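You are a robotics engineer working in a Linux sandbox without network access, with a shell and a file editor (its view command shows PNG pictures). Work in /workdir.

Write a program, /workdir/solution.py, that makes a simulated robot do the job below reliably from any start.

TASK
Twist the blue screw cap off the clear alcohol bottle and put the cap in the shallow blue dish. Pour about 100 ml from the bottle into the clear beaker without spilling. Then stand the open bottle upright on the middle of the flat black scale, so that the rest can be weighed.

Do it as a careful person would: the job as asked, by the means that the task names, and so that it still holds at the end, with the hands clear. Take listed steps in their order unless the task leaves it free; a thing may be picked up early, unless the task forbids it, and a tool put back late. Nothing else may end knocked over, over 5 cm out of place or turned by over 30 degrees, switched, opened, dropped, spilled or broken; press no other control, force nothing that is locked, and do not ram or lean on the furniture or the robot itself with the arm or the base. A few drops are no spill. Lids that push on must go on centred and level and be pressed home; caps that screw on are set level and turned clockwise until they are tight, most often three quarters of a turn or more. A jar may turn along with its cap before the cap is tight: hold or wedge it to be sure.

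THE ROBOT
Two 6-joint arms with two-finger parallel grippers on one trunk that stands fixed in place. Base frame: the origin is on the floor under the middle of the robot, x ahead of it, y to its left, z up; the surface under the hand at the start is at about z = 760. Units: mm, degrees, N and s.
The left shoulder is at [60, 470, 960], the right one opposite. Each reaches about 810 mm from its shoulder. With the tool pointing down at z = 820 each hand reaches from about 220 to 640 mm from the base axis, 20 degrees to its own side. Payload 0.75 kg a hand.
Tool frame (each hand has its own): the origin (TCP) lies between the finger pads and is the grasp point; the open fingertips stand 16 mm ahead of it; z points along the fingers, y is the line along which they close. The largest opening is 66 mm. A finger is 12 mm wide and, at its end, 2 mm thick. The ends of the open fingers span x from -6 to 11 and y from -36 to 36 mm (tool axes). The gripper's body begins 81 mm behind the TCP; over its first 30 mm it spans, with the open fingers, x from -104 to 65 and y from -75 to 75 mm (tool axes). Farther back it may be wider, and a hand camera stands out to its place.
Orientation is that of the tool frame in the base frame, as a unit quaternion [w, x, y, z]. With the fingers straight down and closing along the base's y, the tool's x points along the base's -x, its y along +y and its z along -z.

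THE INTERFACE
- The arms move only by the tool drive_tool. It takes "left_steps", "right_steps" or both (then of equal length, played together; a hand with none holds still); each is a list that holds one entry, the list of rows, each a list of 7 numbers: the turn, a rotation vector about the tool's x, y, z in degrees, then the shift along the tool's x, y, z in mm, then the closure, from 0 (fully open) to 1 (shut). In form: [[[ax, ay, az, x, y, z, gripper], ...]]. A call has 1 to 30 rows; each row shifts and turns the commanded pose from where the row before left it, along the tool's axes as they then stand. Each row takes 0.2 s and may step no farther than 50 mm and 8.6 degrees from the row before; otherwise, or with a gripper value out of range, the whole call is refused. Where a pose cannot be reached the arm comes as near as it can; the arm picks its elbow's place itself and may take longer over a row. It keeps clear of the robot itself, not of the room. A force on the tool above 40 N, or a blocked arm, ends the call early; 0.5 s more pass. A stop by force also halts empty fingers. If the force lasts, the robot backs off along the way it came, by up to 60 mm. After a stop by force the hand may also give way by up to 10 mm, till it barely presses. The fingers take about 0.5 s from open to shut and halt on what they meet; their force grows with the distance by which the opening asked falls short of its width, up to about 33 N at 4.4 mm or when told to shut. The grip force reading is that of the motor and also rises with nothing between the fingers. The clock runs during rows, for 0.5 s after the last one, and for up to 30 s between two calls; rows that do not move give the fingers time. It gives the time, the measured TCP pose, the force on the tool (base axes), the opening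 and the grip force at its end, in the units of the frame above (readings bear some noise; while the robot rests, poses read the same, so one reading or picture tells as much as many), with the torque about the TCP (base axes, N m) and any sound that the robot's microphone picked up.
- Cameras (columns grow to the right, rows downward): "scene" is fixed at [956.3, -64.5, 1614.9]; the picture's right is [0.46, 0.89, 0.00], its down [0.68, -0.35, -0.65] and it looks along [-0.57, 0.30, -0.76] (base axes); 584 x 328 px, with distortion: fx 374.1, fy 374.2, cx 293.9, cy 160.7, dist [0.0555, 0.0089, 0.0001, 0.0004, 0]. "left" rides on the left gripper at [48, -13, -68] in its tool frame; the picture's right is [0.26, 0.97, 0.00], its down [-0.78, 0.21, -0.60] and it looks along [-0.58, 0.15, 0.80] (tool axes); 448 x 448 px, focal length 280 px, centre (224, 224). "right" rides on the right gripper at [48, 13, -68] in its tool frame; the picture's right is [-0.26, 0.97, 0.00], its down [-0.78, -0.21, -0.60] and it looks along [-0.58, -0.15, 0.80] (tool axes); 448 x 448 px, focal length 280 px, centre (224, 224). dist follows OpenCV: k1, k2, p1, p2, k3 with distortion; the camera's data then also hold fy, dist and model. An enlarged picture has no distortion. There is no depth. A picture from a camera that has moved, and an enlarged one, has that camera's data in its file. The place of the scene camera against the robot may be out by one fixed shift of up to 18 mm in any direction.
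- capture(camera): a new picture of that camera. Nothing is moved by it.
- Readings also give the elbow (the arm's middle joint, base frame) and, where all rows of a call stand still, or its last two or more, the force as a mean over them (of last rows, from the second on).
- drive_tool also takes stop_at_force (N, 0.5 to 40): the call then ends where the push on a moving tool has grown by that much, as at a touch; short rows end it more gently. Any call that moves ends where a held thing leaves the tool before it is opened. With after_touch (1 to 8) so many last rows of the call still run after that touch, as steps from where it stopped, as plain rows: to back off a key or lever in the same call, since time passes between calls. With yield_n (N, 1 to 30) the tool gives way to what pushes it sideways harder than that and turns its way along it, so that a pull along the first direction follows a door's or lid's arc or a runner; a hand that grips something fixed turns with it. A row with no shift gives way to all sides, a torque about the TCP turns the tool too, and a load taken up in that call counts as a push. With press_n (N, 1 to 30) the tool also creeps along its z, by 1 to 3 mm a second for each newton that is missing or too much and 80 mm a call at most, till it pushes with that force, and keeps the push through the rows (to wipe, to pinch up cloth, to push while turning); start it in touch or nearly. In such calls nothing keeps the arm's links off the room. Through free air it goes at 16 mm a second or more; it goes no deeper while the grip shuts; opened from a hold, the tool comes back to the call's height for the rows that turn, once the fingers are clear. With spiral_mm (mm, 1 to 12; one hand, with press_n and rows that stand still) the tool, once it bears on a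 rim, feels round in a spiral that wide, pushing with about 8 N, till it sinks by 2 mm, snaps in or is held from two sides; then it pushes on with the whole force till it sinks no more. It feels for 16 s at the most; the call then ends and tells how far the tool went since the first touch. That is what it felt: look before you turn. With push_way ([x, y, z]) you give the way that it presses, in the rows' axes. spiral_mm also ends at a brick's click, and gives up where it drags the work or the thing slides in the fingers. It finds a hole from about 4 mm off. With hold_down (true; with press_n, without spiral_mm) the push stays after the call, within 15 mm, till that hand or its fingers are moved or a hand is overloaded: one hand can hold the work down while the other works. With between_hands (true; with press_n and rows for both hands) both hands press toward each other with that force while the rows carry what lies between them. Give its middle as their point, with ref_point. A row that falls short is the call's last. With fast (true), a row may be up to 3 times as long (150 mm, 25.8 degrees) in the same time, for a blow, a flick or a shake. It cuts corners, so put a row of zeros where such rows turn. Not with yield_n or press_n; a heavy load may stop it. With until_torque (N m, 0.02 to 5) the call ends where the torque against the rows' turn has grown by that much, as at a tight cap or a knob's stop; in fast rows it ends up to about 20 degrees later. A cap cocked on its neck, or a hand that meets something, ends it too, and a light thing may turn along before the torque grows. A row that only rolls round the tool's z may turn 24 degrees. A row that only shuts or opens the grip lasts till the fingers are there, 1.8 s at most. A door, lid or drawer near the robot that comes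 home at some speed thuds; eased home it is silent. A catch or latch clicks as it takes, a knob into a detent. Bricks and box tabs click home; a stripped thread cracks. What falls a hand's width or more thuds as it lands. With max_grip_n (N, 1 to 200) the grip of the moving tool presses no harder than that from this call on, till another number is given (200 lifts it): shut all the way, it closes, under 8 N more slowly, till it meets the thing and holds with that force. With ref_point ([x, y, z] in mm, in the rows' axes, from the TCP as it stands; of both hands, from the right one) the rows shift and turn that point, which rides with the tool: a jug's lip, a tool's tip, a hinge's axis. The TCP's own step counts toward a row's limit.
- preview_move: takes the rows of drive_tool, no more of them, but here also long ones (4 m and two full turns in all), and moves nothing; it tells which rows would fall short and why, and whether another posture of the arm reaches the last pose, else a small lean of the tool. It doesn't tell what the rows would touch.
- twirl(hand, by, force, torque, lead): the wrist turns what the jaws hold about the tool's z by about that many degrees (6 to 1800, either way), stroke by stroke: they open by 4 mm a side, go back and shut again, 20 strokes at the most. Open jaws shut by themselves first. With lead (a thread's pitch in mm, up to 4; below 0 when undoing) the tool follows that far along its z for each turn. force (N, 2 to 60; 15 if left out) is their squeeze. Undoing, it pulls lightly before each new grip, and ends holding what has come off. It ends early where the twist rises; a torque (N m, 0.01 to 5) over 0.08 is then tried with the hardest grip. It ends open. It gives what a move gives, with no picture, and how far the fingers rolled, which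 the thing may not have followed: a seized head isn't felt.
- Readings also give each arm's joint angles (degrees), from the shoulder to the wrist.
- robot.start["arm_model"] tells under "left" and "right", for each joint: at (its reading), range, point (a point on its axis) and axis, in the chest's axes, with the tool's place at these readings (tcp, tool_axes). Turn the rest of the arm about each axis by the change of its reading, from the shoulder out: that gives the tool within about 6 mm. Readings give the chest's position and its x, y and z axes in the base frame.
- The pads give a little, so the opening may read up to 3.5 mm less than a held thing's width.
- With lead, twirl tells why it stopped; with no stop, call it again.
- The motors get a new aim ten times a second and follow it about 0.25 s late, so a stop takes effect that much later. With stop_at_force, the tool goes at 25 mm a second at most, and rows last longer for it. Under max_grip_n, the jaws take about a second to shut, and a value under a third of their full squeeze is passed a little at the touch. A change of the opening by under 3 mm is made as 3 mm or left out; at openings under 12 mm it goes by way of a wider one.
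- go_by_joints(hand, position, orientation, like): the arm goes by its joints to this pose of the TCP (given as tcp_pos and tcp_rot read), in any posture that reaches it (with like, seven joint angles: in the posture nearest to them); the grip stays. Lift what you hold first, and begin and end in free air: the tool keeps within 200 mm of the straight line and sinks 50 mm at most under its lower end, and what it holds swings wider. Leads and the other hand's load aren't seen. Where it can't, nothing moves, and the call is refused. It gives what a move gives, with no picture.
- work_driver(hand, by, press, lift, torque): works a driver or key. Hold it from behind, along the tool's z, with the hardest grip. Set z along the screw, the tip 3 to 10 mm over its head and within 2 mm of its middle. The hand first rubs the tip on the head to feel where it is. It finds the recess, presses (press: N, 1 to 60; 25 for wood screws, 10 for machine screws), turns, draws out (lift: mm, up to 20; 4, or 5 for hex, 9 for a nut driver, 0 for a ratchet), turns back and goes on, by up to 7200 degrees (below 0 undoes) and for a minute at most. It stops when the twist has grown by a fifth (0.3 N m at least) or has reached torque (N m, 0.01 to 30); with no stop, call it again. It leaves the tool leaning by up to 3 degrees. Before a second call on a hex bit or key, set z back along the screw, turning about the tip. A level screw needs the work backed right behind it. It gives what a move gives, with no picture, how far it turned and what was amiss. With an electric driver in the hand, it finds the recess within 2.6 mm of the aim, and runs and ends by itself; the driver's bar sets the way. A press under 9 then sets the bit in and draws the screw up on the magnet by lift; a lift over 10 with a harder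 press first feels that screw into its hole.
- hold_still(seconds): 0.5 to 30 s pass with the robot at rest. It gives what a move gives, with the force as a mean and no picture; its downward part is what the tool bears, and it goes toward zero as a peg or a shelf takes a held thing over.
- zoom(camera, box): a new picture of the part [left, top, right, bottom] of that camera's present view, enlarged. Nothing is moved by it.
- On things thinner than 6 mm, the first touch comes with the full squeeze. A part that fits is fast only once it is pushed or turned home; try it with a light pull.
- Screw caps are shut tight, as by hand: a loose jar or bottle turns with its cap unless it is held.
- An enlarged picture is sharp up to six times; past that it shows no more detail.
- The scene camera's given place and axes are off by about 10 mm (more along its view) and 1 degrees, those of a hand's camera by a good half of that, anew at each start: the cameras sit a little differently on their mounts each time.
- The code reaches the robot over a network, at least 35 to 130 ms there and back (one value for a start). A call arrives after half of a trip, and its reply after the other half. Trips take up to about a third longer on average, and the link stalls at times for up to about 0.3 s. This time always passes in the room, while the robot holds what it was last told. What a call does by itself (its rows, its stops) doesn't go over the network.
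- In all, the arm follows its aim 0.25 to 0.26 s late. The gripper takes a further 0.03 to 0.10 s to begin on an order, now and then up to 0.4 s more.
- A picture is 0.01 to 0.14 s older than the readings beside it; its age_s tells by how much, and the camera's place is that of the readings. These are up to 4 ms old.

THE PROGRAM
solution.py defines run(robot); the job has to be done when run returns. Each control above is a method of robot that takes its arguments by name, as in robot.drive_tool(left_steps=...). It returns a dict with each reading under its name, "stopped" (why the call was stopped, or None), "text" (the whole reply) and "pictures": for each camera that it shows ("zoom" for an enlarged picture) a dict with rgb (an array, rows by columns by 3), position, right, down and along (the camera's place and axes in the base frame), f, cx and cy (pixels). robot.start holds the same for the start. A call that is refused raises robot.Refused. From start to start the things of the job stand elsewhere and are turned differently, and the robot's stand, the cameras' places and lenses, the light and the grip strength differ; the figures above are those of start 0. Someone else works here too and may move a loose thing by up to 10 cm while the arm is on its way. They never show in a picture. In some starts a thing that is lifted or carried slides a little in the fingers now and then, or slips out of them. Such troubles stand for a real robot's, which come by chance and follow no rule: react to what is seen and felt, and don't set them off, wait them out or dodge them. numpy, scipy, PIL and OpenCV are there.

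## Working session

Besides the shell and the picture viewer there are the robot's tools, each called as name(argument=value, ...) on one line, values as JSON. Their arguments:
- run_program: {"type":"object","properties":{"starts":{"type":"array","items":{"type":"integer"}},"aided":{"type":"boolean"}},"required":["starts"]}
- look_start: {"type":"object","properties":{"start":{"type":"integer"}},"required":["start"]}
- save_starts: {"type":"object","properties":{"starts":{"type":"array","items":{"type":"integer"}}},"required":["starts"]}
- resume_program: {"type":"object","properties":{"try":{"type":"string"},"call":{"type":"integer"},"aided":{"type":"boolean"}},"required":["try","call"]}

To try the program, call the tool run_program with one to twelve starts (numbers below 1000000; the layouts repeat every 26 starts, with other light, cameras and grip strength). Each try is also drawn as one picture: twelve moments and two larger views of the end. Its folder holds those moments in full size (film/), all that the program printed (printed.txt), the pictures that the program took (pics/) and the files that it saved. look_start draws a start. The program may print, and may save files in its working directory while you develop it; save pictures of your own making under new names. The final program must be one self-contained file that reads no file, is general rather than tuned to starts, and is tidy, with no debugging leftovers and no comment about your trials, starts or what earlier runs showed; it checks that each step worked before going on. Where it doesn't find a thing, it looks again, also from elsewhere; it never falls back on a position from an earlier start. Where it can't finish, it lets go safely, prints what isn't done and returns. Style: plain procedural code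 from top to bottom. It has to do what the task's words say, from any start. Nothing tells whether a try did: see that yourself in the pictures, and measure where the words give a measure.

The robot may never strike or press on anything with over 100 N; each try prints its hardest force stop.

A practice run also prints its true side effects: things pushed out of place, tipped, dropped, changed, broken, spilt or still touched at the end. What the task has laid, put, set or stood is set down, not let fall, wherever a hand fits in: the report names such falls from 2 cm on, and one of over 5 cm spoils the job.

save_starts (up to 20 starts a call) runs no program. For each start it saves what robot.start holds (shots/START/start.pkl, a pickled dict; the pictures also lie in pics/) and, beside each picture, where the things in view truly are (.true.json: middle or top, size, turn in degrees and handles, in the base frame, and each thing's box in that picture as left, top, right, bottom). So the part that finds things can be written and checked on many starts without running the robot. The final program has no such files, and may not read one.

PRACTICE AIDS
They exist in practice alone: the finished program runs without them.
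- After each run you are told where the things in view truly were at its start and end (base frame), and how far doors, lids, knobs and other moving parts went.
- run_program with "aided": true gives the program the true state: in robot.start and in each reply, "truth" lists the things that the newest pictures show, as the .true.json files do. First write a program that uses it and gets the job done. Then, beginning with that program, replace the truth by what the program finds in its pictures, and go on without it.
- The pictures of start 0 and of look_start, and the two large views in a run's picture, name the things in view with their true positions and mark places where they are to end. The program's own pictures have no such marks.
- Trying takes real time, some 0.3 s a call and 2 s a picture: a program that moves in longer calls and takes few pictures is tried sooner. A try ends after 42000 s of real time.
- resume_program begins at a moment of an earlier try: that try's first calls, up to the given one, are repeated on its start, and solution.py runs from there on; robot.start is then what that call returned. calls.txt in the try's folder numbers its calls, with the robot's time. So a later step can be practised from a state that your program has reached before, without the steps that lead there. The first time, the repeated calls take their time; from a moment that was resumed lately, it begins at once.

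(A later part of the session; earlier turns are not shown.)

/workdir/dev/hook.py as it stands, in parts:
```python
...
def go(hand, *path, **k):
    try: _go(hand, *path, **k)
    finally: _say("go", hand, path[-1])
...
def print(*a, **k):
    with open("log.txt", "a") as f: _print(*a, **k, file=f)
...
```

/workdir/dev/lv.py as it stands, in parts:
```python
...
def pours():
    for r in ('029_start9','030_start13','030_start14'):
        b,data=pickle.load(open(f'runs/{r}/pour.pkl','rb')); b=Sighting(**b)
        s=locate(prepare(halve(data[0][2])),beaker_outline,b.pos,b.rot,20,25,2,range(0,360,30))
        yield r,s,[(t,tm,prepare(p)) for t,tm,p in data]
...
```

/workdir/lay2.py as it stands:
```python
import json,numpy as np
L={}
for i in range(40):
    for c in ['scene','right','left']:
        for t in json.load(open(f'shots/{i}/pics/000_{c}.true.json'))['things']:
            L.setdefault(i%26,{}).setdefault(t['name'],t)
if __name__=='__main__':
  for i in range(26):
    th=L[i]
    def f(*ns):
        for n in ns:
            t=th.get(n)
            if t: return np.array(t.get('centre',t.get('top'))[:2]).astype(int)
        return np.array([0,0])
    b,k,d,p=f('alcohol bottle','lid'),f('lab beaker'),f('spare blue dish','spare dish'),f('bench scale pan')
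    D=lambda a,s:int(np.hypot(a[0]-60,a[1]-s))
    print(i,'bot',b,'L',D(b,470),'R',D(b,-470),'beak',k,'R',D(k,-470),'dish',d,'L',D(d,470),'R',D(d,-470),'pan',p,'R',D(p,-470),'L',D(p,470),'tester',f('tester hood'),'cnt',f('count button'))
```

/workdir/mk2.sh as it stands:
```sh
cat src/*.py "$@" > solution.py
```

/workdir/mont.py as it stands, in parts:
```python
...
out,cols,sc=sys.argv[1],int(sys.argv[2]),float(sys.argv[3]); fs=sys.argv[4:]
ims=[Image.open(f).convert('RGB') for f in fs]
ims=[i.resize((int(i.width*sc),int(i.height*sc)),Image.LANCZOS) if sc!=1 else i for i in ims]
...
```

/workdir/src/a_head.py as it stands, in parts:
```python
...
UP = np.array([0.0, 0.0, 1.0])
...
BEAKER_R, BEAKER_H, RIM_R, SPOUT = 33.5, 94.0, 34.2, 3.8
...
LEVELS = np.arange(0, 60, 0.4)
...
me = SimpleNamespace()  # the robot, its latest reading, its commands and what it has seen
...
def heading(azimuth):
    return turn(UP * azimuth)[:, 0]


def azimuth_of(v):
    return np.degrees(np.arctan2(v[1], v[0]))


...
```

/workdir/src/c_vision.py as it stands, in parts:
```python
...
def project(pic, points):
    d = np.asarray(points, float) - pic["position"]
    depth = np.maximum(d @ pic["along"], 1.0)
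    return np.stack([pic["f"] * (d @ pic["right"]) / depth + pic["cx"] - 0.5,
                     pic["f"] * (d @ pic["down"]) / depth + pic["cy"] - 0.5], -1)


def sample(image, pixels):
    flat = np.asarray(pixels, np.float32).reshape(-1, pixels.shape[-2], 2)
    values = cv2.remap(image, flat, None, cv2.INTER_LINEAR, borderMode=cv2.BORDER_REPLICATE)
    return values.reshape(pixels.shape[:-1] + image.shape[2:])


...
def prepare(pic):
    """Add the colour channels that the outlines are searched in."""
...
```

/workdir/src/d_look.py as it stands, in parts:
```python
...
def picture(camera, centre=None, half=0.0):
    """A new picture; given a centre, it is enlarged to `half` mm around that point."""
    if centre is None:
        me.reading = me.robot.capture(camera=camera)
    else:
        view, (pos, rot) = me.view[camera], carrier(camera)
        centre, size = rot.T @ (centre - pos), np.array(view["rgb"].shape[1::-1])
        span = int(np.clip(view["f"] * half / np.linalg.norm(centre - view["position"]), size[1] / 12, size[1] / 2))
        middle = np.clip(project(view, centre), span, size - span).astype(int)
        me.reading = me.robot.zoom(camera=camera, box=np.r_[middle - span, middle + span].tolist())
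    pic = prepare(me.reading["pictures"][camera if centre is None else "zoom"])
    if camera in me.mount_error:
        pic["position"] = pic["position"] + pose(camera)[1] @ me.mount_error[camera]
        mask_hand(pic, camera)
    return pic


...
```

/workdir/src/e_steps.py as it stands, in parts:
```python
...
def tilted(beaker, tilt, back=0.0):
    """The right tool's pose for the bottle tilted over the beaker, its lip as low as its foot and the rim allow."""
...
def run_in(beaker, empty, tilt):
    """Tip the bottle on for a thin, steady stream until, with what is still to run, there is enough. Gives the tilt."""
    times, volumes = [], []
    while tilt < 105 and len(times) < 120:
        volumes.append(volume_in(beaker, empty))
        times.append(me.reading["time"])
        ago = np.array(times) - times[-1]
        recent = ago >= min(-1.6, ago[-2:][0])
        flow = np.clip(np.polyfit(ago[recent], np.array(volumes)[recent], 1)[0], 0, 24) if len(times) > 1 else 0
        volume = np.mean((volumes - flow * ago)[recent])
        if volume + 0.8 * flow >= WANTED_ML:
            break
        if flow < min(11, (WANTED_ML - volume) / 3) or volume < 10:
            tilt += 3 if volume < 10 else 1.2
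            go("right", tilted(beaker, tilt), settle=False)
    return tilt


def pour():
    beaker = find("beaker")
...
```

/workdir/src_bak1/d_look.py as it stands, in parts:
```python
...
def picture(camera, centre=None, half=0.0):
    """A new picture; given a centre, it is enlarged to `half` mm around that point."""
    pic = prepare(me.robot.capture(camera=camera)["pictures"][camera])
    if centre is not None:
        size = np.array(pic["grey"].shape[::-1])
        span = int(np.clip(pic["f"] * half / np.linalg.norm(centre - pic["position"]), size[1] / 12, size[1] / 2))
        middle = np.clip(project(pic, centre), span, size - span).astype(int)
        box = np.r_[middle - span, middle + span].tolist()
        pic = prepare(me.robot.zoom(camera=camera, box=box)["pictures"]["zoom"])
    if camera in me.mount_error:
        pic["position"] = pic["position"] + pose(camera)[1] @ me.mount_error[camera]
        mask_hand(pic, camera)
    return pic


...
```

```bash
cd /workdir; cat src/f_run.py; cat dev/hook.py; cat lg.sh blob.py
```

```text
# ---------------------------------------------------------------- the job

GOALS = {"find": "find the bottle, the dish, the beaker and the scale", "uncap": "twist the cap off",
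         "cap": "put the cap in the dish", "pour": "pour 100 ml into the beaker",
         "scale": "stand the bottle on the scale"}


def next_step():
    """What is to be done now, given what is done and what the hands hold."""
    if "find" not in me.done:
        return survey
    if "uncap" not in me.done:
        return unscrew if holds("right") else hand_over if holds("left") else lift_bottle
    if "cap" not in me.done:
        return place_cap if holds("left") else pick_up_cap
    if not holds("right"):
        return take_open_bottle
    return stand_on_scale if "pour" in me.done else pour


def back_off():
    """After a mishap: keep hold of what is carried, bring the bottle upright and take the hands away."""
    if me.loaded and not holds(me.loaded):
        me.loaded = None
    for hand in SHOULDER:
        go(hand, pose(hand), learn=False)
    if not holds("right"):
        withdraw_right()
    elif "uncap" in me.done:
        leave_beaker()
    if me.loaded != "left":
        if not (holds("left") and "uncap" in me.done):
            set_grip("left", 0)
        raise_left()


def let_go():
    """Set down what the hands still hold: the left one where the bottle first stood, the right one on the scale."""
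    if holds("left"):
        pos, rot = me.pickup
        go("left", (pos + UP * 75, rot), step=15)
        pos = pos + UP * (12 if me.loaded == "left" else 12 + TWIST_H - CAP_LOW - LIFT_H)
        go("left", (pos, rot), step=15)
        set_down("left", pos, rot)
        raise_left()
    if holds("right"):
        wait_over_scale()
        set_down("right", *upright_at(pan_of(me.seen["scale"], 15), me.seen["scale"]))
        withdraw_right()


def attempt(step):
    try:
        step()
        return True
    except (Trouble, me.robot.Refused) as trouble:
        print(f"{step.__name__}: {trouble}")
        return False


def run(robot):
    me.robot, me.reading, me.loaded = robot, robot.start, None
    me.aim = {hand: pose(hand) for hand in SHOULDER}
    me.closure = {hand: 0 for hand in SHOULDER}
    me.slack = {hand: SLACK.copy() for hand in SHOULDER}
    me.view, me.mount_error, me.seen, me.done = {}, {}, {}, set()
    note_cameras(robot.start["pictures"])

    mishaps = []
    while len(me.done) < len(GOALS):
        step = next_step()
        if attempt(step):
            continue
        mishaps.append(step)
        attempt(back_off) or attempt(back_off)
        if mishaps.count(step) > 3:
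            attempt(let_go) or attempt(let_go)
            print("Not done:", "; ".join(text for goal, text in GOALS.items() if goal not in me.done))
            return
    park("left")
    print("Done.")


# dev hooks
import pickle, inspect
np.set_printoptions(precision=1, suppress=True, linewidth=200)
DEV = SimpleNamespace(n=0, truth={}, verbose=True)
def _ri(v): return np.round(np.asarray(v)).astype(int)
class _Robot:
    def __init__(s, r): s.r = r; s.start = r.start; s.Refused = r.Refused; s.calls = 0
    def __getattr__(s, k):
        def f(**kw):
            s.calls += 1
            r = getattr(s.r, k)(**kw)
            if r.get("pictures"):
                for t in r.get("truth") or []: DEV.truth[t["name"]] = t
            elif r.get("truth"):
                for t in r["truth"]: DEV.truth[t["name"]] = t
            extra = [l for l in r["text"].split("\n") if not l.startswith(("left_", "right_", "time", "chest")) and "joints allow" not in l]
            if extra and not r.get("pictures"): print("   TEXT", extra, r["stopped"])
            return r
        return f
def tru():
    return " ".join(f"{n[:4]}{_ri(t['centre'])}/{t['tilt']}" for n in ("alcohol bottle", "lid") for t in [DEV.truth.get(n)] if t)
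def _who(): return next((f.function for f in inspect.stack(0)[2:] if f.function not in ("go", "jump", "set_grip", "reach", "look", "spot", "<genexpr>", "hints")), "")
_locate, _go, _jump, _set_grip = locate, go, jump, set_grip
def overlay(pic, items):
    im = pic["rgb"].copy(); m = pic["free"] < 0.5; im[m] = im[m] // 2 + np.array([40, 0, 40], np.uint8)
    for o, f in items:
        for u, v in strokes_in_picture(pic, o, f.pos, f.rot)[1]:
            if abs(u) < 2000 and abs(v) < 2000: cv2.circle(im, (int(u + .5), int(v + .5)), 1, (0, 255, 0) if f.match > .55 else (255, 0, 0), -1)
    return im
def locate(pic, outline, pos, *a, **k):
    f = _locate(pic, outline, pos, *a, **k)
    if pic["grey"].shape[1] == 448 or f.match > .5:
        DEV.n += 1; cv2.imwrite(f"fit_{DEV.n:02d}_{outline.__name__[:-8]}.jpg", overlay(pic, [(outline, f)])[:, :, ::-1])
        print(f"#{me.robot.calls} see {DEV.n} {_who()} {outline.__name__[:-8]} m={f.match:.2f} pos={_ri(f.pos)} d={f.pos - pos} lean={f.rot[:2, 2] * 57.3}")
    return f
def _say(tag, hand, target):
    p, R = pose(hand); r = me.reading
    print(f"#{me.robot.calls} {tag} {_who()} t={r['time']:.0f} {hand[0]} {_ri(p)} miss={_ri(p - target[0])} {np.linalg.norm(turn_of(R @ target[1].T)):.1f} F={_ri(r[hand + '_force'])} w={width(hand):.1f} {tru()}")
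def go(hand, *path, **k):
    try: _go(hand, *path, **k)
    finally: _say("go", hand, path[-1])
def jump(hand, pos, rot, **k):
    try: _jump(hand, pos, rot, **k)
    finally: _say("jump", hand, (pos, rot))
def set_grip(hand, c):
    _set_grip(hand, c); _say(f"grip{c}", hand, pose(hand))
def dump(tag, **extra):
    pickle.dump((me.robot.calls, {k: (v if k != "seen" else {n: tuple(s) for n, s in v.items()}) for k, v in vars(me).items() if k not in ("robot", "reading", "view")} | {"view": {c: dict(v, rgb=np.zeros(v["rgb"].shape[:2] + (0,))) for c, v in me.view.items()}}, {k: tuple(v) for k, v in extra.items()}), open(f"state_{tag}.pkl", "wb"))
    print("STATE", tag, me.robot.calls)

import sys as _sys
_print = print
def print(*a, **k):
    with open("log.txt", "a") as f: _print(*a, **k, file=f)
def restore(robot, blob):
    import base64
    n, st, extra = pickle.loads(base64.b64decode(blob))
    me.robot = _Robot(robot); me.robot.calls = n
    for k, v in st.items(): setattr(me, k, v)
    me.seen = {k: Sighting(*v) for k, v in me.seen.items()}; me.reading = robot.start
    return {k: Sighting(*v) for k, v in extra.items()}

_volume_in, _far_wall, _attempt, _run, _picture = volume_in, far_wall, attempt, run, picture
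DEV.walls = []
def far_wall(beaker):
    w = _far_wall(beaker); DEV.walls.append((me.reading["time"], w.astype(np.uint8))); return w
def volume_in(beaker, empty):
    v = _volume_in(beaker, empty); print(f"#{me.robot.calls} vol t={me.reading['time']:.2f} {v:.0f}"); return v
def attempt(step):
    print("STEP", step.__name__); dump(f"{me.robot.calls:03d}_{step.__name__}")
    ok = _attempt(step)
    if not ok: _print("MISHAP", step.__name__, me.robot.calls); print("MISHAP")
    if step is pour: pickle.dump(DEV.walls, open("walls.pkl", "wb"))
    if ok and step is stand_on_scale:
        s = me.seen["scale"]; cv2.imwrite("display.jpg", picture("left", s.pos + s.rot @ [-85, 0, 18], 50)["rgb"][:, :, ::-1])
    return ok
def run(robot):
    if "BLOB" not in globals(): return _run(_Robot(robot))
    restore(robot, BLOB); fails = 0
    while len(me.done) < len(GOALS) and fails < 3:
        if not attempt(next_step()): fails += 1; attempt(back_off)
#!/bin/sh
# usage: lg.sh rundir [grep pattern]
cut -c1-160 $1/log.txt | sed 's/go go/go/; s/set_grip//; s/jump jump/jump/' | grep -E "${2:-.}"
import sys,base64,pickle
n,st,extra=pickle.load(open(sys.argv[1],'rb')); st['reading']=None
print('BLOB =',repr(base64.b64encode(pickle.dumps((n,st,extra)))))
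print('resume at call',n,file=sys.stderr)
```

```bash
cd /workdir; sh mk2.sh dev/hook.py; python3 -c "import solution"; python3 lay2.py | head -30
```

```text
0 bot [525 174] L 551 R 794 beak [ 549 -118] R 602 dish [569  20] L 679 R 706 pan [392 -70] R 519 L 633 tester [536 340] cnt [253 148]
1 bot [362 189] L 412 R 724 beak [ 533 -118] R 589 dish [553  20] L 667 R 695 pan [376 -70] R 509 L 625 tester [536 340] cnt [253 148]
2 bot [530 127] L 581 R 759 beak [ 551 -168] R 576 dish [571 -30] L 714 R 674 pan [ 394 -120] R 483 L 677 tester [536 290] cnt [253  98]
3 bot [476  35] L 601 R 654 beak [ 586 -167] R 607 dish [611 -30] L 744 R 705 pan [ 434 -120] R 512 L 698 tester [586 290] cnt [303  98]
4 bot [392 100] L 497 R 659 beak [574 -58] R 658 dish [583  93] L 644 R 768 pan [370 -70] R 506 L 622 tester [586 340] cnt [303 148]
5 bot [475 120] L 542 R 721 beak [584 -68] R 660 dish [604  70] L 675 R 766 pan [427 -20] R 580 L 612 tester [586 390] cnt [303 198]
6 bot [474 195] L 497 R 783 beak [555 -84] R 627 dish [561  55] L 650 R 725 pan [360 -20] R 540 L 574 tester [586 390] cnt [303 198]
7 bot [409 237] L 419 R 788 beak [585 -68] R 661 dish [605  70] L 676 R 767 pan [428 -20] R 581 L 612 tester [586 390] cnt [303 198]
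8 bot [509 212] L 517 R 816 beak [599 -18] R 703 dish [619 120] L 659 R 812 pan [442  30] R 629 L 582 tester [536 440] cnt [253 248]
9 bot [535 191] L 550 R 813 beak [ 584 -118] R 631 dish [604  20] L 706 R 732 pan [427 -70] R 542 L 652 tester [536 340] cnt [253 148]
10 bot [348 111] L 460 R 648 beak [ 531 -111] R 592 dish [553  20] L 667 R 695 pan [376 -70] R 509 L 625 tester [536 340] cnt [253 148]
11 bot [355 129] L 450 R 667 beak [ 571 -118] R 620 dish [591  20] L 696 R 722 pan [414 -70] R 534 L 645 tester [536 340] cnt [253 148]
12 bot [405  62] L 534 R 634 beak [ 576 -218] R 574 dish [596 -80] L 767 R 662 pan [ 419 -170] R 467 L 733 tester [536 240] cnt [253  48]
13 bot [493  85] L 579 R 703 beak [ 581 -183] R 594 dish [561 -49] L 721 R 654 pan [ 353 -120] R 456 L 658 tester [586 290] cnt [303  98]
14 bot [322 240] L 348 R 756 beak [527 -71] R 614 dish [520 103] L 588 R 734 pan [343  13] R 559 L 537 tester [536 390] cnt [253 198]
15 bot [318 120] L 434 R 643 beak [ 532 -132] R 580 dish [543  20] L 660 R 688 pan [366 -70] R 503 L 620 tester [536 340] cnt [253 148]
16 bot [352 199] L 398 R 729 beak [ 552 -118] R 604 dish [572  20] L 681 R 708 pan [395 -70] R 521 L 635 tester [536 340] cnt [253 148]
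17 bot [335 106] L 456 R 638 beak [ 529 -118] R 586 dish [514 113] L 577 R 738 pan [372 -70] R 507 L 623 tester [536 340] cnt [253 148]
18 bot [366 131] L 456 R 674 beak [568 -54] R 656 dish [575  88] L 641 R 759 pan [363 -20] R 542 L 576 tester [586 390] cnt [303 198]
19 bot [402  31] L 556 R 606 beak [ 596 -218] R 592 dish [616 -80] L 782 R 679 pan [ 439 -170] R 483 L 743 tester [536 240] cnt [253  48]
20 bot [332  96] L 462 R 627 beak [512 -98] R 585 dish [522  48] L 625 R 694 pan [310 -70] R 471 L 595 tester [0 0] cnt [253 148]
21 bot [387 130] L 471 R 683 beak [538 -68] R 624 dish [558  70] L 638 R 734 pan [381 -20] R 552 L 585 tester [536 390] cnt [253 198]
22 bot [386 121] L 477 R 674 beak [ 548 -118] R 601 dish [568  20] L 678 R 705 pan [391 -70] R 519 L 633 tester [536 340] cnt [253 148]
23 bot [403 154] L 466 R 712 beak [ 504 -140] R 553 dish [535  70] L 620 R 719 pan [319 -70] R 476 L 598 tester [536 340] cnt [253 148]
24 bot [379 171] L 437 R 715 beak [ 548 -128] R 595 dish [564  49] L 656 R 723 pan [362 -70] R 501 L 618 tester [586 340] cnt [303 148]
25 bot [371 143] L 451 R 687 beak [581 -68] R 658 dish [601  70] L 672 R 764 pan [424 -20] R 578 L 610 tester [536 390] cnt [253 198]
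```

run_program(starts=[8,9,12,19], aided=true)

```text
start 8: the program crashed; ended at 2 s after 2 calls; force stops 0; side effects: none; picture: runs/031_start8/film.png
truly, at the start (base frame, mm): alcohol bottle middle [509.0, 212.0, 854.0], turned 179.0 degrees; spare dish top [619.0, 120.0, 764.0], turned -90.0 degrees; lab beaker middle [599.0, -18.0, 807.0], turned -90.0 degrees; bench scale pan top [442.0, 30.0, 778.0], turned -90.0 degrees; bench scale tare button middle [338.0, -25.0, 779.0], slid to -0.0 (shut 0.0, open 2.0); lid middle [509.0, 212.0, 943.0], turned 179.0 degrees; bench scale middle [424.0, 30.0, 769.0], turned -90.0 degrees; count button middle [253.0, 248.0, 810.0], slid to -0.0 (shut 0.0, open 6.0); zero button middle [253.0, 208.0, 808.0], slid to -0.0 (shut 0.0, open 4.0); lens cleaning brush middle [500.0, -125.0, 776.0], turned 2.0 degrees; greased lens barrel middle [442.0, -320.0, 872.0], turned -136.0 degrees; greased lens barrel middle [487.0, -310.0, 872.0], turned 154.0 degrees; test button middle [430.0, 385.0, 828.0], slid to -0.0 (shut 0.0, open 4.0); greased lens barrel middle [452.0, -364.0, 872.0], turned -128.0 degrees; greased lens barrel middle [497.0, -354.0, 872.0], turned -67.0 degrees; top blister tray middle [412.0, -397.0, 862.0], turned -77.0 degrees
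truly, at the end (base frame, mm): alcohol bottle middle [509.0, 212.0, 854.0], turned 179.0 degrees; spare dish top [619.0, 120.0, 764.0], turned -90.0 degrees; lab beaker middle [599.0, -18.0, 807.0], turned -90.0 degrees; bench scale pan top [442.0, 30.0, 778.0], turned -90.0 degrees; greased lens barrel middle [472.0, -452.0, 872.0], turned -137.0 degrees; greased lens barrel middle [462.0, -408.0, 872.0], turned -8.0 degrees; top blister tray middle [412.0, -397.0, 862.0], turned -77.0 degrees; greased lens barrel middle [452.0, -364.0, 872.0], turned -128.0 degrees; greased lens barrel middle [517.0, -442.0, 872.0], turned 8.0 degrees; greased lens barrel middle [507.0, -398.0, 872.0], turned -133.0 degrees; stacked blister tray middle [412.0, -397.0, 842.0], turned -77.0 degrees; greased lens barrel middle [497.0, -354.0, 872.0], turned -67.0 degrees; greased lens barrel middle [442.0, -320.0, 872.0], turned -136.0 degrees; greased lens barrel middle [487.0, -310.0, 872.0], turned 154.0 degrees; stacked blister tray middle [412.0, -397.0, 822.0], turned -77.0 degrees; lid middle [509.0, 212.0, 943.0], turned 179.0 degrees
truly, parts that move: bench scale tare button slides from 0 (shut) to 2 (open) mm: -0 at the start, -0 to -0 on the way, -0 at the end; count button slides from 0 (shut) to 6 (open) mm: -0 at the start, -0 to -0 on the way, -0 at the end; zero button slides from 0 (shut) to 4 (open) mm: -0 at the start, -0 to -0 on the way, -0 at the end; test button slides from 0 (shut) to 4 (open) mm: -0 at the start, -0 to -0 on the way, -0 at the end
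Traceback (most recent call last):
  File "solution.py", line 1076, in run
    if "BLOB" not in globals(): return _run(_Robot(robot))
                                       ~~~~^^^^^^^^^^^^^^^
  File "solution.py", line 987, in run
    if attempt(step):
       ~~~~~~~^^^^^^
  File "solution.py", line 1069, in attempt
    ok = _attempt(step)
  File "solution.py", line 969, in attempt
    step()
    ~~~~^^
  File "solution.py", line 614, in survey
    calibrate(hand)
    ~~~~~~~~~^^^^^^
  File "solution.py", line 536, in calibrate
    pos, rot = pose(hand)
               ~~~~^^^^^^
  File "solution.py", line 97, in pose
    w, x, y, z = me.reading[hand + "_tcp_rot"]
                 ~~~~~~~~~~^^^^^^^^^^^^^^^^^^^
KeyError: 'right_tcp_rot'

start 9: the program crashed; ended at 2 s after 2 calls; force stops 0; side effects: none; picture: runs/031_start9/film.png
truly, at the start (base frame, mm): alcohol bottle middle [535.0, 191.0, 854.0], turned -16.0 degrees; spare dish top [604.0, 20.0, 764.0], turned -90.0 degrees; lab beaker middle [584.0, -118.0, 807.0], turned -90.0 degrees; bench scale pan top [427.0, -70.0, 778.0], turned -90.0 degrees; lid middle [535.0, 190.0, 944.0], turned -16.0 degrees; count button middle [253.0, 148.0, 810.0], slid to -0.0 (shut 0.0, open 6.0); zero button middle [253.0, 108.0, 808.0], slid to -0.0 (shut 0.0, open 4.0); test button middle [430.0, 285.0, 828.0], slid to -0.0 (shut 0.0, open 4.0); bench scale tare button middle [323.0, -125.0, 779.0], slid to -0.0 (shut 0.0, open 2.0); bench scale middle [409.0, -70.0, 769.0], turned -90.0 degrees; tester hood middle [536.0, 340.0, 862.0], turned to -0.0 degrees (shut 0.0, open 100.0); tester power switch middle [430.0, 400.0, 825.0], turned to 0.0 degrees (shut 0.0, open 24.0); lens cleaning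 brush middle [500.0, -225.0, 776.0], turned 2.0 degrees; alcohol pump middle [704.0, 80.0, 918.0], slid to -0.0 (shut 0.0, open 13.0); greased lens barrel middle [442.0, -420.0, 872.0], turned -136.0 degrees; spare blue dish middle [604.0, 20.0, 772.0], turned -90.0 degrees
truly, at the end (base frame, mm): alcohol bottle middle [535.0, 191.0, 854.0], turned -16.0 degrees; spare dish top [604.0, 20.0, 764.0], turned -90.0 degrees; lab beaker middle [584.0, -118.0, 807.0], turned -90.0 degrees; bench scale pan top [427.0, -70.0, 778.0], turned -90.0 degrees; lid middle [535.0, 190.0, 944.0], turned -16.0 degrees; count button middle [253.0, 148.0, 810.0], slid to -0.0 (shut 0.0, open 6.0); greased lens barrel middle [452.0, -464.0, 872.0], turned -128.0 degrees; zero button middle [253.0, 108.0, 808.0], slid to -0.0 (shut 0.0, open 4.0); greased lens barrel middle [442.0, -420.0, 872.0], turned -136.0 degrees; greased lens barrel middle [462.0, -508.0, 872.0], turned -8.0 degrees; top blister tray middle [412.0, -497.0, 862.0], turned -77.0 degrees; greased lens barrel middle [497.0, -454.0, 872.0], turned -67.0 degrees; greased lens barrel middle [487.0, -410.0, 872.0], turned 154.0 degrees; greased lens barrel middle [472.0, -552.0, 872.0], turned -137.0 degrees; greased lens barrel middle [507.0, -498.0, 872.0], turned -133.0 degrees; test button middle [430.0, 285.0, 828.0], slid to -0.0 (shut 0.0, open 4.0)
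truly, parts that move: count button slides from 0 (shut) to 6 (open) mm: -0 at the start, -0 to -0 on the way, -0 at the end; zero button slides from 0 (shut) to 4 (open) mm: -0 at the start, -0 to -0 on the way, -0 at the end; test button slides from 0 (shut) to 4 (open) mm: -0 at the start, -0 to -0 on the way, -0 at the end; bench scale tare button slides from 0 (shut) to 2 (open) mm: -0 at the start, -0 to -0 on the way, -0 at the end; tester hood turns from 0 (shut) to 100 (open) degrees: -0 at the start, -0 to -0 on the way, -0 at the end; tester power switch turns from 0 (shut) to 24 (open) degrees: 0 at the start, 0 to 0 on the way, 0 at the end; alcohol pump slides from 0 (shut) to 13 (open) mm: -0 at the start, -0 to -0 on the way, -0 at the end
Traceback (most recent call last):
  File "solution.py", line 1076, in run
    if "BLOB" not in globals(): return _run(_Robot(robot))
                                       ~~~~^^^^^^^^^^^^^^^
  File "solution.py", line 987, in run
    if attempt(step):
       ~~~~~~~^^^^^^
  File "solution.py", line 1069, in attempt
    ok = _attempt(step)
  File "solution.py", line 969, in attempt
    step()
    ~~~~^^
  File "solution.py", line 614, in survey
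    calibrate(hand)
    ~~~~~~~~~^^^^^^
  File "solution.py", line 536, in calibrate
    pos, rot = pose(hand)
               ~~~~^^^^^^
  File "solution.py", line 97, in pose
    w, x, y, z = me.reading[hand + "_tcp_rot"]
                 ~~~~~~~~~~^^^^^^^^^^^^^^^^^^^
KeyError: 'right_tcp_rot'

start 12: the program crashed; ended at 2 s after 2 calls; force stops 0; side effects: none; picture: runs/031_start12/film.png
truly, at the start (base frame, mm): alcohol bottle middle [405.0, 62.0, 854.0], turned 135.0 degrees; spare dish top [596.0, -80.0, 764.0], turned -90.0 degrees; lab beaker middle [576.0, -218.0, 807.0], turned -90.0 degrees; bench scale pan top [419.0, -170.0, 778.0], turned -90.0 degrees; lid middle [405.0, 62.0, 943.0], turned 135.0 degrees; count button middle [253.0, 48.0, 810.0], slid to -0.0 (shut 0.0, open 6.0); zero button middle [253.0, 8.0, 808.0], slid to -0.0 (shut 0.0, open 4.0); test button middle [430.0, 185.0, 828.0], slid to -0.0 (shut 0.0, open 4.0); bench scale tare button middle [315.0, -225.0, 779.0], slid to -0.0 (shut 0.0, open 2.0); bench scale middle [401.0, -170.0, 769.0], turned -90.0 degrees; tester hood middle [536.0, 240.0, 862.0], turned to -0.0 degrees (shut 0.0, open 100.0)
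truly, at the end (base frame, mm): alcohol bottle middle [405.0, 62.0, 854.0], turned 135.0 degrees; spare dish top [596.0, -80.0, 764.0], turned -90.0 degrees; lab beaker middle [576.0, -218.0, 807.0], turned -90.0 degrees; bench scale pan top [419.0, -170.0, 778.0], turned -90.0 degrees; lid middle [405.0, 62.0, 943.0], turned 135.0 degrees; greased lens barrel middle [442.0, -520.0, 872.0], turned -136.0 degrees; greased lens barrel middle [487.0, -510.0, 872.0], turned 154.0 degrees; greased lens barrel middle [452.0, -564.0, 872.0], turned -128.0 degrees; greased lens barrel middle [497.0, -554.0, 872.0], turned -67.0 degrees; top blister tray middle [412.0, -597.0, 862.0], turned -77.0 degrees; greased lens barrel middle [462.0, -608.0, 872.0], turned -8.0 degrees; greased lens barrel middle [507.0, -598.0, 872.0], turned -133.0 degrees; count button middle [253.0, 48.0, 810.0], slid to -0.0 (shut 0.0, open 6.0); stacked blister tray middle [412.0, -597.0, 842.0], turned -77.0 degrees; greased lens barrel middle [472.0, -652.0, 872.0], turned -137.0 degrees; zero button middle [253.0, 8.0, 808.0], slid to -0.0 (shut 0.0, open 4.0)
truly, parts that move: count button slides from 0 (shut) to 6 (open) mm: -0 at the start, -0 to -0 on the way, -0 at the end; zero button slides from 0 (shut) to 4 (open) mm: -0 at the start, -0 to -0 on the way, -0 at the end; test button slides from 0 (shut) to 4 (open) mm: -0 at the start, -0 to -0 on the way, -0 at the end; bench scale tare button slides from 0 (shut) to 2 (open) mm: -0 at the start, -0 to -0 on the way, -0 at the end; tester hood turns from 0 (shut) to 100 (open) degrees: -0 at the start, -0 to -0 on the way, -0 at the end
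Traceback (most recent call last):
  File "solution.py", line 1076, in run
    if "BLOB" not in globals(): return _run(_Robot(robot))
                                       ~~~~^^^^^^^^^^^^^^^
  File "solution.py", line 987, in run
    if attempt(step):
       ~~~~~~~^^^^^^
  File "solution.py", line 1069, in attempt
    ok = _attempt(step)
  File "solution.py", line 969, in attempt
    step()
    ~~~~^^
  File "solution.py", line 614, in survey
    calibrate(hand)
    ~~~~~~~~~^^^^^^
  File "solution.py", line 536, in calibrate
    pos, rot = pose(hand)
               ~~~~^^^^^^
  File "solution.py", line 97, in pose
    w, x, y, z = me.reading[hand + "_tcp_rot"]
                 ~~~~~~~~~~^^^^^^^^^^^^^^^^^^^
KeyError: 'right_tcp_rot'

start 19: the program crashed; ended at 2 s after 2 calls; force stops 0; side effects: none; picture: runs/031_start19/film.png
truly, at the start (base frame, mm): alcohol bottle middle [402.0, 31.0, 854.0], turned 41.0 degrees; spare dish top [616.0, -80.0, 764.0], turned -90.0 degrees; lab beaker middle [596.0, -218.0, 807.0], turned -90.0 degrees; bench scale pan top [439.0, -170.0, 778.0], turned -90.0 degrees; lid middle [402.0, 31.0, 943.0], turned 41.0 degrees; count button middle [253.0, 48.0, 810.0], slid to -0.0 (shut 0.0, open 6.0); zero button middle [253.0, 8.0, 808.0], slid to -0.0 (shut 0.0, open 4.0); bench scale tare button middle [335.0, -225.0, 779.0], slid to -0.0 (shut 0.0, open 2.0); bench scale middle [421.0, -170.0, 769.0], turned -90.0 degrees; test button middle [430.0, 185.0, 828.0], slid to -0.0 (shut 0.0, open 4.0); tester hood middle [536.0, 240.0, 862.0], turned to -0.0 degrees (shut 0.0, open 100.0); lens cleaning brush middle [500.0, -325.0, 776.0], turned 2.0 degrees; tester power switch middle [430.0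, 300.0, 825.0], turned to 0.0 degrees (shut 0.0, open 24.0); grease pump middle [701.0, -180.0, 938.0], slid to -0.0 (shut 0.0, open 13.0); spare blue dish middle [616.0, -80.0, 772.0], turned -90.0 degrees; alcohol pump middle [704.0, -20.0, 918.0], slid to -0.0 (shut 0.0, open 13.0)
truly, at the end (base frame, mm): alcohol bottle middle [402.0, 31.0, 854.0], turned 41.0 degrees; spare dish top [616.0, -80.0, 764.0], turned -90.0 degrees; lab beaker middle [596.0, -218.0, 807.0], turned -90.0 degrees; bench scale pan top [439.0, -170.0, 778.0], turned -90.0 degrees; lid middle [402.0, 31.0, 943.0], turned 41.0 degrees; greased lens barrel middle [442.0, -520.0, 872.0], turned -136.0 degrees; count button middle [253.0, 48.0, 810.0], slid to -0.0 (shut 0.0, open 6.0); zero button middle [253.0, 8.0, 808.0], slid to -0.0 (shut 0.0, open 4.0); top blister tray middle [412.0, -597.0, 862.0], turned -77.0 degrees; test button middle [430.0, 185.0, 828.0], slid to -0.0 (shut 0.0, open 4.0); tester hood middle [536.0, 240.0, 862.0], turned to -0.0 degrees (shut 0.0, open 100.0); tester power switch middle [430.0, 300.0, 825.0], turned to 0.0 degrees (shut 0.0, open 24.0); lens cleaning brush middle [500.0, -325.0, 776.0], turned 2.0 degrees; bench scale middle [421.0, -170.0, 769.0], turned -90.0 degrees; bench scale tare button middle [335.0, -225.0, 779.0], slid to -0.0 (shut 0.0, open 2.0)
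truly, parts that move: count button slides from 0 (shut) to 6 (open) mm: -0 at the start, -0 to -0 on the way, -0 at the end; zero button slides from 0 (shut) to 4 (open) mm: -0 at the start, -0 to -0 on the way, -0 at the end; bench scale tare button slides from 0 (shut) to 2 (open) mm: -0 at the start, -0 to -0 on the way, -0 at the end; test button slides from 0 (shut) to 4 (open) mm: -0 at the start, -0 to -0 on the way, -0 at the end; tester hood turns from 0 (shut) to 100 (open) degrees: -0 at the start, -0 to -0 on the way, -0 at the end; tester power switch turns from 0 (shut) to 24 (open) degrees: 0 at the start, 0 to 0 on the way, 0 at the end; grease pump slides from 0 (shut) to 13 (open) mm: -0 at the start, -0 to -0 on the way, -0 at the end; alcohol pump slides from 0 (shut) to 13 (open) mm: -0 at the start, -0 to -0 on the way, -0 at the end
Traceback (most recent call last):
  File "solution.py", line 1076, in run
    if "BLOB" not in globals(): return _run(_Robot(robot))
                                       ~~~~^^^^^^^^^^^^^^^
  File "solution.py", line 987, in run
    if attempt(step):
       ~~~~~~~^^^^^^
  File "solution.py", line 1069, in attempt
    ok = _attempt(step)
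  File "solution.py", line 969, in attempt
    step()
    ~~~~^^
  File "solution.py", line 614, in survey
    calibrate(hand)
    ~~~~~~~~~^^^^^^
  File "solution.py", line 536, in calibrate
    pos, rot = pose(hand)
               ~~~~^^^^^^
  File "solution.py", line 97, in pose
    w, x, y, z = me.reading[hand + "_tcp_rot"]
                 ~~~~~~~~~~^^^^^^^^^^^^^^^^^^^
KeyError: 'right_tcp_rot'
```

```bash
cd /workdir; cat > solution.py <<'E'
def run(robot):
    r = robot.capture(camera="left"); print(list(r), repr(r["text"]), {k: v for k, v in r["pictures"]["left"].items() if k != "rgb"})
    r = robot.zoom(camera="left", box=[100,100,300,300]); print(list(r), repr(r["text"]), {k: v for k, v in r["pictures"]["zoom"].items() if k != "rgb"})
    print(list(robot.start))
E
```

```text
(no output)
```

run_program(starts=[9], aided=true)

```text
start 9: the program ran to its end; ended at 0 s after 2 calls; force stops 0; side effects: none; picture: runs/032_start9/film.png
truly, at the start (base frame, mm): alcohol bottle middle [535.0, 191.0, 854.0], turned -16.0 degrees; spare dish top [604.0, 20.0, 764.0], turned -90.0 degrees; lab beaker middle [584.0, -118.0, 807.0], turned -90.0 degrees; bench scale pan top [427.0, -70.0, 778.0], turned -90.0 degrees; lid middle [535.0, 190.0, 944.0], turned -16.0 degrees; count button middle [253.0, 148.0, 810.0], slid to -0.0 (shut 0.0, open 6.0); zero button middle [253.0, 108.0, 808.0], slid to -0.0 (shut 0.0, open 4.0); test button middle [430.0, 285.0, 828.0], slid to -0.0 (shut 0.0, open 4.0); bench scale tare button middle [323.0, -125.0, 779.0], slid to -0.0 (shut 0.0, open 2.0); bench scale middle [409.0, -70.0, 769.0], turned -90.0 degrees; tester hood middle [536.0, 340.0, 862.0], turned to -0.0 degrees (shut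 0.0, open 100.0); tester power switch middle [430.0, 400.0, 825.0], turned to 0.0 degrees (shut 0.0, open 24.0); lens cleaning brush middle [500.0, -225.0, 776.0], turned 2.0 degrees; alcohol pump middle [704.0, 80.0, 918.0], slid to -0.0 (shut 0.0, open 13.0); greased lens barrel middle [442.0, -420.0, 872.0], turned -136.0 degrees; spare blue dish middle [604.0, 20.0, 772.0], turned -90.0 degrees
truly, at the end (base frame, mm): alcohol bottle middle [535.0, 191.0, 854.0], turned -16.0 degrees; spare dish top [604.0, 20.0, 764.0], turned -90.0 degrees; lab beaker middle [584.0, -118.0, 807.0], turned -90.0 degrees; bench scale pan top [427.0, -70.0, 778.0], turned -90.0 degrees; lid middle [535.0, 190.0, 944.0], turned -16.0 degrees; count button middle [253.0, 148.0, 810.0], slid to -0.0 (shut 0.0, open 6.0); zero button middle [253.0, 108.0, 808.0], slid to -0.0 (shut 0.0, open 4.0); test button middle [430.0, 285.0, 828.0], slid to -0.0 (shut 0.0, open 4.0); bench scale tare button middle [323.0, -125.0, 779.0], slid to -0.0 (shut 0.0, open 2.0); bench scale middle [409.0, -70.0, 769.0], turned -90.0 degrees; tester hood middle [536.0, 340.0, 862.0], turned to -0.0 degrees (shut 0.0, open 100.0); tester power switch middle [430.0, 400.0, 825.0], turned to 0.0 degrees (shut 0.0, open 24.0); lens cleaning brush middle [500.0, -225.0, 776.0], turned 2.0 degrees; alcohol pump middle [704.0, 80.0, 918.0], slid to -0.0 (shut 0.0, open 13.0); greased lens barrel middle [442.0, -420.0, 872.0], turned -136.0 degrees; spare blue dish middle [604.0, 20.0, 772.0], turned -90.0 degrees
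truly, parts that move: count button slides from 0 (shut) to 6 (open) mm: -0 at the start, -0 to -0 on the way, -0 at the end; zero button slides from 0 (shut) to 4 (open) mm: -0 at the start, -0 to -0 on the way, -0 at the end; test button slides from 0 (shut) to 4 (open) mm: -0 at the start, -0 to -0 on the way, -0 at the end; bench scale tare button slides from 0 (shut) to 2 (open) mm: -0 at the start, -0 to -0 on the way, -0 at the end; tester hood turns from 0 (shut) to 100 (open) degrees: -0 at the start, -0 to -0 on the way, -0 at the end; tester power switch turns from 0 (shut) to 24 (open) degrees: 0 at the start, 0 to 0 on the way, 0 at the end; alcohol pump slides from 0 (shut) to 13 (open) mm: -0 at the start, -0 to -0 on the way, -0 at the end
['stopped', 'text', 'taken', 'truth', 'pictures'] 'taken' {'position': array([ 272.8,  140.9, 1129.4]), 'right': array([-0.2557,  0.9667,  0.0115]), 'down': array([0.7798, 0.1993, 0.5934]), 'along': array([ 0.5713,  0.1606, -0.8049]), 'f': 279.9, 'cx': 224.0, 'cy': 224.0, 'age_s': 0.032}
['stopped', 'text', '2.24 times; it has an f, cx and cy of its own', 'truth', 'pictures'] '2.24 times; it has an f, cx and cy of its own' {'position': array([ 272.8,  140.9, 1129.4]), 'right': array([-0.2558,  0.9667,  0.0115]), 'down': array([0.7798, 0.1993, 0.5934]), 'along': array([ 0.5713,  0.1607, -0.8049]), 'f': 626.9, 'cx': 277.8, 'cy': 277.8, 'age_s': 0.029}
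['stopped', 'text', 'time', 'left_tcp_pos', 'left_tcp_rot', 'left_force', 'left_torque', 'left_gripper_width', 'left_finger_force', 'left_joint angles', 'left_elbow', 'right_tcp_pos', 'right_tcp_rot', 'right_force', 'right_torque', 'right_gripper_width', 'right_finger_force', 'right_joint angles', 'right_elbow', 'chest position', 'chest axes', 'truth', 'pictures', 'arm_model']
```

```bash
cd /workdir; cat dev/ctl.py dev/flow.py; cat dev/lv.py
```

```text
import sys; sys.path.insert(0,'/workdir/dev')
from flow import *
T=table(127,165.6)
class W:
    def __init__(s,seed):
        s.r=np.random.default_rng(seed); r=s.r
        s.V0=s.V=r.choice([490,490,r.uniform(380,515)]); s.b=r.uniform(-4,4); s.k=0.13*r.uniform(.75,1.3); s.net=r.uniform(.04,.16); s.t=0; s.kn=[(-1,48.),(0,48.)]; s.h=[(0,0)]; s.q=[]
    def run(s,d):
        for _ in range(int(round(d/.05))):
            s.t+=.05; a=np.interp(s.t-.3,*zip(*s.kn[-6:]))+s.b; q=s.k*max(head(a,s.V,T),0)**2.09; s.V-=q*.05; s.h.append((s.t,(s.V0-s.V)*.29)); s.q.append(q)
    def call(s): s.run(s.net/2+(s.r.uniform(0,.3) if s.r.random()<.08 else 0))
    def tilt(s,a,rows):
        s.call(); s.kn+=[(s.t,s.kn[-1][1]),(s.t+.2*rows,a+s.r.normal(0,.3))]; s.run(.2*rows+.5); s.call()
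    def level(s):
        s.call(); t=s.t; h=np.interp(t-s.r.uniform(.01,.14),*zip(*s.h[-20:])); s.call(); s.run(.1)
        return t,(0 if h<5 else h+s.r.normal(0,1.2 if s.q[-1]>0 else .6))
def pour(w,LEAD,FAST,MID,RATE,NEAR,FULL=29):
    tilt,level,n=48,0,0
    while level<0.9*FULL and n<4:
        n+=1; log=[]
        while tilt<105:
            log.append(w.level()); rec=np.array([x for x in log if x[0]>log[-1][0]-1.6 or x is log[max(len(log)-2,0)]])
            rate=np.clip(np.polyfit(rec[:,0]-rec[-1,0],rec[:,1],1)[0],0,7) if len(rec)>1 else 0
            level=np.mean(rec[:,1]+rate*(rec[-1,0]-rec[:,0]))
            if level+LEAD*rate>=FULL: break
            if level<3: tilt+=FAST; w.tilt(tilt,1)
            elif rate<RATE*min(1,(FULL-level)/NEAR) and (len(log)<2 or log[-1][0]-last>0 ): tilt+=MID; w.tilt(tilt,1)
            last=log[-1][0]
        peak=tilt; w.tilt(50,4); w.run(2); level=w.level()[1]
        if level<0.9*FULL: tilt=peak-3; w.tilt(tilt,6)
    q=np.array(w.q)
    return w.V0-w.V,n,((q>0.01)&(q<3)).sum()*.05,(q>0.01).sum()*.05,q.max(),peak+w.b
if __name__=='__main__':
  for P in [(.9,3,1.5,4,10),(.7,3,1.5,4,10),(.7,3.5,2,4.5,12),(.8,4,2,4,12),(.8,3,2,5,14),(.8,3,1,3,8)]:
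    o=np.array([pour(W(i),*P) for i in range(120)])
    print(P,f"ml {o[:,0].mean():.0f}±{o[:,0].std():.1f} [{o[:,0].min():.0f},{o[:,0].max():.0f}] portions {o[:,1].mean():.2f} drip {o[:,2].mean():.1f}s flow {o[:,3].mean():.1f}s qmax {o[:,4].mean():.0f}/{o[:,4].max():.0f} peak {o[:,5].mean():.0f}")
import numpy as np
from scipy.optimize import least_squares
from scipy.interpolate import RegularGridInterpolator
def table(sh0=128,sh1=166):
    z=np.arange(2.5,188,1.0); s=np.clip((z-sh0)/(sh1-sh0),0,1); r=12.3+(33.3-12.3)*(1-(3*s*s-2*s**3))
    tl=np.arange(30,112,1.0); hd=np.arange(-60,40,0.5); V=np.zeros((len(tl),len(hd)))
    for i,t in enumerate(np.radians(tl)):
        lip=188*np.cos(t)-12.3*np.sin(t)
        u=np.clip(((lip+hd[:,None])-z*np.cos(t))/np.sin(t)/r,-1,1)
        V[i]=(r*r*(np.pi/2+np.arcsin(u)+u*np.sqrt(1-u*u))).sum(1)/1000
    return tl,hd,V
TL,HD,VV=table()
def head(t,V,T=None):
    tl,hd,vv=T or (TL,HD,VV); i=int(np.clip(t-tl[0],0,len(tl)-2)); f=t-tl[i]
    return np.interp(V,(1-f)*vv[i]+f*vv[i+1],hd)
# (time the tilt was reached, true tilt), (time, level)
D={9:([(151,60),(154,63),(158,66),(161,69),(165,72),(168,74),(171,76),(175,78),(178,79.6),(181,82),(184.6,53)],[(166.3,8),(169.5,13),(171.4,18),(173.2,19.5),(176.3,24),(179.5,30.5),(181.4,37),(182.8,40),(187,40.7)]),
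 13:([(156,60),(162,63),(168,66),(174,69),(186,71),(192,73),(197,75),(210,51)],[(184.8,9),(190.2,10.5),(196,13),(197.4,15),(205,19),(208.5,19.3),(212,19.3)]),
 14:([(149,60),(155,64),(160,67),(166,70),(172,73),(186,76),(191,78),(197,80),(209.5,54)],[(170.5,6),(176,12.5),(184,15),(189.3,20),(195,26),(197,31),(200,36),(204,38),(208,39.5),(212,39.5)])}
def sim(prog,V0,k,p,T,dt=0.1):
    ts=np.arange(prog[0][0]-2,prog[-1][0]+4,dt); xs=[];ys=[];last=55
    for t,a in prog: xs+=[t-1.3,t-0.9]; ys+=[last,a]; last=a
    V=V0; out=[]
    for t in ts: V-=k*max(head(np.interp(t,xs,ys),V,T),0)**p*dt; out.append(V0-V)
    return ts,np.array(out)*0.29
if __name__=='__main__':
    def res(x):
        T=table(x[5],x[6]); r=[]
        for (s,(prog,obs)),V0 in zip(D.items(),x[:3]):
            ts,o=sim(prog,V0,x[3],x[4],T); r+=[np.interp(t,ts,o)-h for t,h in obs]
        return np.r_[r,(x[5]-128)/6,(x[6]-166)/4,(x[4]-2)/0.3]
    s=least_squares(res,[480,480,480,.3,2,128,166],x_scale=[5,5,5,.05,.1,2,2],diff_step=3e-3); print(s.x.round(2),s.fun.round(1))
exec(open('/workdir/dev/off.py').read())
import pickle
def halve(p):
    q=dict(p); q['rgb']=cv2.resize(p['rgb'],None,fx=.6,fy=.6,interpolation=cv2.INTER_AREA); k=q['rgb'].shape[0]/448
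    for a in ('f','cx','cy'): q[a]=p[a]*k
    return q
def pours():
    for r in ('029_start9','030_start13','030_start14'):
        b,data=pickle.load(open(f'runs/{r}/pour.pkl','rb')); b=Sighting(**b)
        s=locate(prepare(halve(data[0][2])),beaker_outline,b.pos,b.rot,20,25,2,range(0,360,30))
        yield r,s,[(t,tm,prepare(p)) for t,tm,p in data]
HS=np.arange(-4,60,0.4)
def wall(pic,beaker,side,r=32.6,half=55,n=56):
    az=azimuth_of(beaker.rot.T@(pic['position']-beaker.pos))+side+np.linspace(-half,half,n)
    ring=r*np.stack([np.cos(np.radians(az)),np.sin(np.radians(az)),0*az],1)
    return sample(pic['rgb'].astype(np.float32),project(pic,(ring+HS[:,None,None]*UP)@beaker.rot.T+beaker.pos))
```

```bash
cd /workdir; python3 - <<'E'
import re
p='src/d_look.py'; s=open(p).read()
s=s.replace('''        me.reading = me.robot.capture(camera=camera)
''','''        pic = prepare(me.robot.capture(camera=camera)["pictures"][camera])
''')
s=s.replace('''        me.reading = me.robot.zoom(camera=camera, box=np.r_[middle - span, middle + span].tolist())
    pic = prepare(me.reading["pictures"][camera if centre is None else "zoom"])
''','''        pic = prepare(me.robot.zoom(camera=camera, box=np.r_[middle - span, middle + span].tolist())["pictures"]["zoom"])
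''')
open(p,'w').write(s)
p='src/e_steps.py'; s=open(p).read()
s=s.replace('''            go("right", tilted(beaker, tilt), settle=False)
    return tilt
''','''            go("right", tilted(beaker, tilt), settle=False)
        else:
            me.reading = me.robot.hold_still(seconds=0.5)
    return tilt
''')
open(p,'w').write(s)
E
sh mk2.sh dev/hook.py; cat dev/off.py | head -30
cat > /tmp/t.py <<'E'
exec(open('/workdir/dev/lv.py').read())
for r,b,data in pours():
    def fw(pic):
        away = azimuth_of(b.rot.T @ (b.pos - pic["position"]))
        ring = np.array([(BEAKER_R - 0.9) * heading(away + angle) for angle in range(-54, 55, 2)])
        points = (ring + LEVELS[:, None, None] * UP) @ b.rot.T + b.pos
        return sample(pic["rgb"].astype(np.float32), project(pic, points))
    empty=fw(data[0][2]); out=[]; ims=[]
    for t,tm,p in data:
        wall=fw(p)
        gain = np.median(wall[LEVELS > 40].sum(2) / (empty[LEVELS > 40].sum(2) + 1))
        change = np.linalg.norm(cv2.GaussianBlur(wall / gain - empty, (0, 0), 1), axis=2)
        same = np.exp(-(change / 9) ** 2).mean(1)
        k=np.argmax(np.cumsum(0.12 - np.minimum(same, 0.24)))
        out.append(f"{t}:{LEVELS[k]:.1f}")
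        im=wall.astype(np.uint8).copy(); im[k,:6]=(255,0,0); 
        ims.append(np.hstack([im,np.dstack([(np.exp(-(change/9)**2)*255).astype(np.uint8)]*3)[:,::2]])[::-1])
    print(r,b.match,' '.join(out))
    cv2.imwrite(f'/tmp/w_{r}.png',cv2.resize(np.hstack(ims[-14:]),None,fx=1.5,fy=1.5)[:,:,::-1])
E
python3 /tmp/t.py; python3 mont.py /tmp/m.png 1 1 /tmp/w_*.png
```

```text
import sys,glob,json,os,time; sys.path.insert(0,'/workdir')
import numpy as np,cv2
np.set_printoptions(precision=1,suppress=True,linewidth=170)
from lay2 import L
exec(''.join(open(f).read() for f in sorted(glob.glob('/workdir/src/*.py'))))
def load(f):
    d=json.load(open(f[:-4]+'.json')); d['rgb']=cv2.imread(f)[:,:,::-1].copy(); return d
def tool_of(pic,hand):
    side=MIRROR[hand]; along=unit([-0.5769,-0.1531*side,0.8024]); down=unit(np.cross(along,[-0.256*side,0.9667,0]))
    axes=np.column_stack([np.cross(down,along),down,along])
    rot=Rotation.from_matrix(np.column_stack([pic['right'],pic['down'],pic['along']])@axes.T).as_matrix()
    return pic['position']-rot@[47.5,12.6*side,-68.1],rot
def true(start):
    th=L[start%26]; g=lambda *ns:[np.array([*th[n].get('centre',th[n].get('top'))[:2],760.]) for n in ns if n in th][0]
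    return dict(bottle=g('alcohol bottle','lid'),byaw=th['lab beaker']['yaw']+180,beaker=g('lab beaker')+2*heading(th['lab beaker']['yaw']),dish=g('spare blue dish','spare dish'),scale=g('bench scale pan')-[18,0,0])
def overlay(pic,items,S=1,mask=True):
    im=pic['rgb'].copy()
    if mask: im[pic['free']<0.5]=im[pic['free']<0.5]//2+np.array([40,0,40],np.uint8)
    im=cv2.resize(im,None,fx=S,fy=S,interpolation=cv2.INTER_CUBIC)
    for o,f in items:
        for u,v in strokes_in_picture(pic,o,f.pos,f.rot)[1]: cv2.circle(im,(int((u+.5)*S),int((v+.5)*S)),0 if S<1.5 else 1,(0,255,0) if f.match>.6 else (255,0,0),-1)
    return im
def sheet(ims,cols,out='/tmp/m.png',scale=1):
    H=max(i.shape[0] for i in ims);W=max(i.shape[1] for i in ims)
    ims=[cv2.copyMakeBorder(i,0,H-i.shape[0],0,W-i.shape[1],0) for i in ims]
    ims=ims+[ims[0]*0]*(-len(ims)%cols)
    m=np.vstack([np.hstack(ims[i:i+cols]) for i in range(0,len(ims),cols)])
    cv2.imwrite(out,cv2.resize(m,None,fx=scale,fy=scale,interpolation=cv2.INTER_AREA)[:,:,::-1])
def label(im,t): cv2.putText(im,t,(4,16),0,0.5,(255,255,0),1); return im
029_start9 0.8235294117647058 50:0.0 55:0.0 55:0.0 60:0.0 60:0.0 63:0.0 63:0.0 66:0.0 66:0.0 69:0.0 69:0.0 72:6.8 72:6.4 74:10.8 74:11.2 76:17.2 76:20.0 78:20.4 78:21.6 80:28.8 80:30.4 82:36.8 82:41.6 55:41.2 55:41.2
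030_start13 0.7954545454545454 50:0.0 55:0.0 55:0.0 60:0.0 60:0.0 64:0.0 64:0.0 67:0.0 67:0.0 70:0.0 70:0.0 73:0.0 73:0.0 73:6.0 73:6.8 75:7.6 75:7.6 77:9.6 77:10.8 79:12.4 79:16.4 79:17.2 79:18.4 55:16.8 55:16.8
030_start14 0.9444444444444444 50:0.0 55:0.0 55:0.0 60:0.0 60:0.0 64:0.0 64:0.0 67:0.0 67:0.0 70:0.0 70:0.0 73:0.0 73:11.2 73:14.8 73:15.2 75:15.2 75:19.2 77:22.0 77:25.2 79:31.2 79:35.6 79:37.6 79:39.2 55:39.2 55:39.2
```

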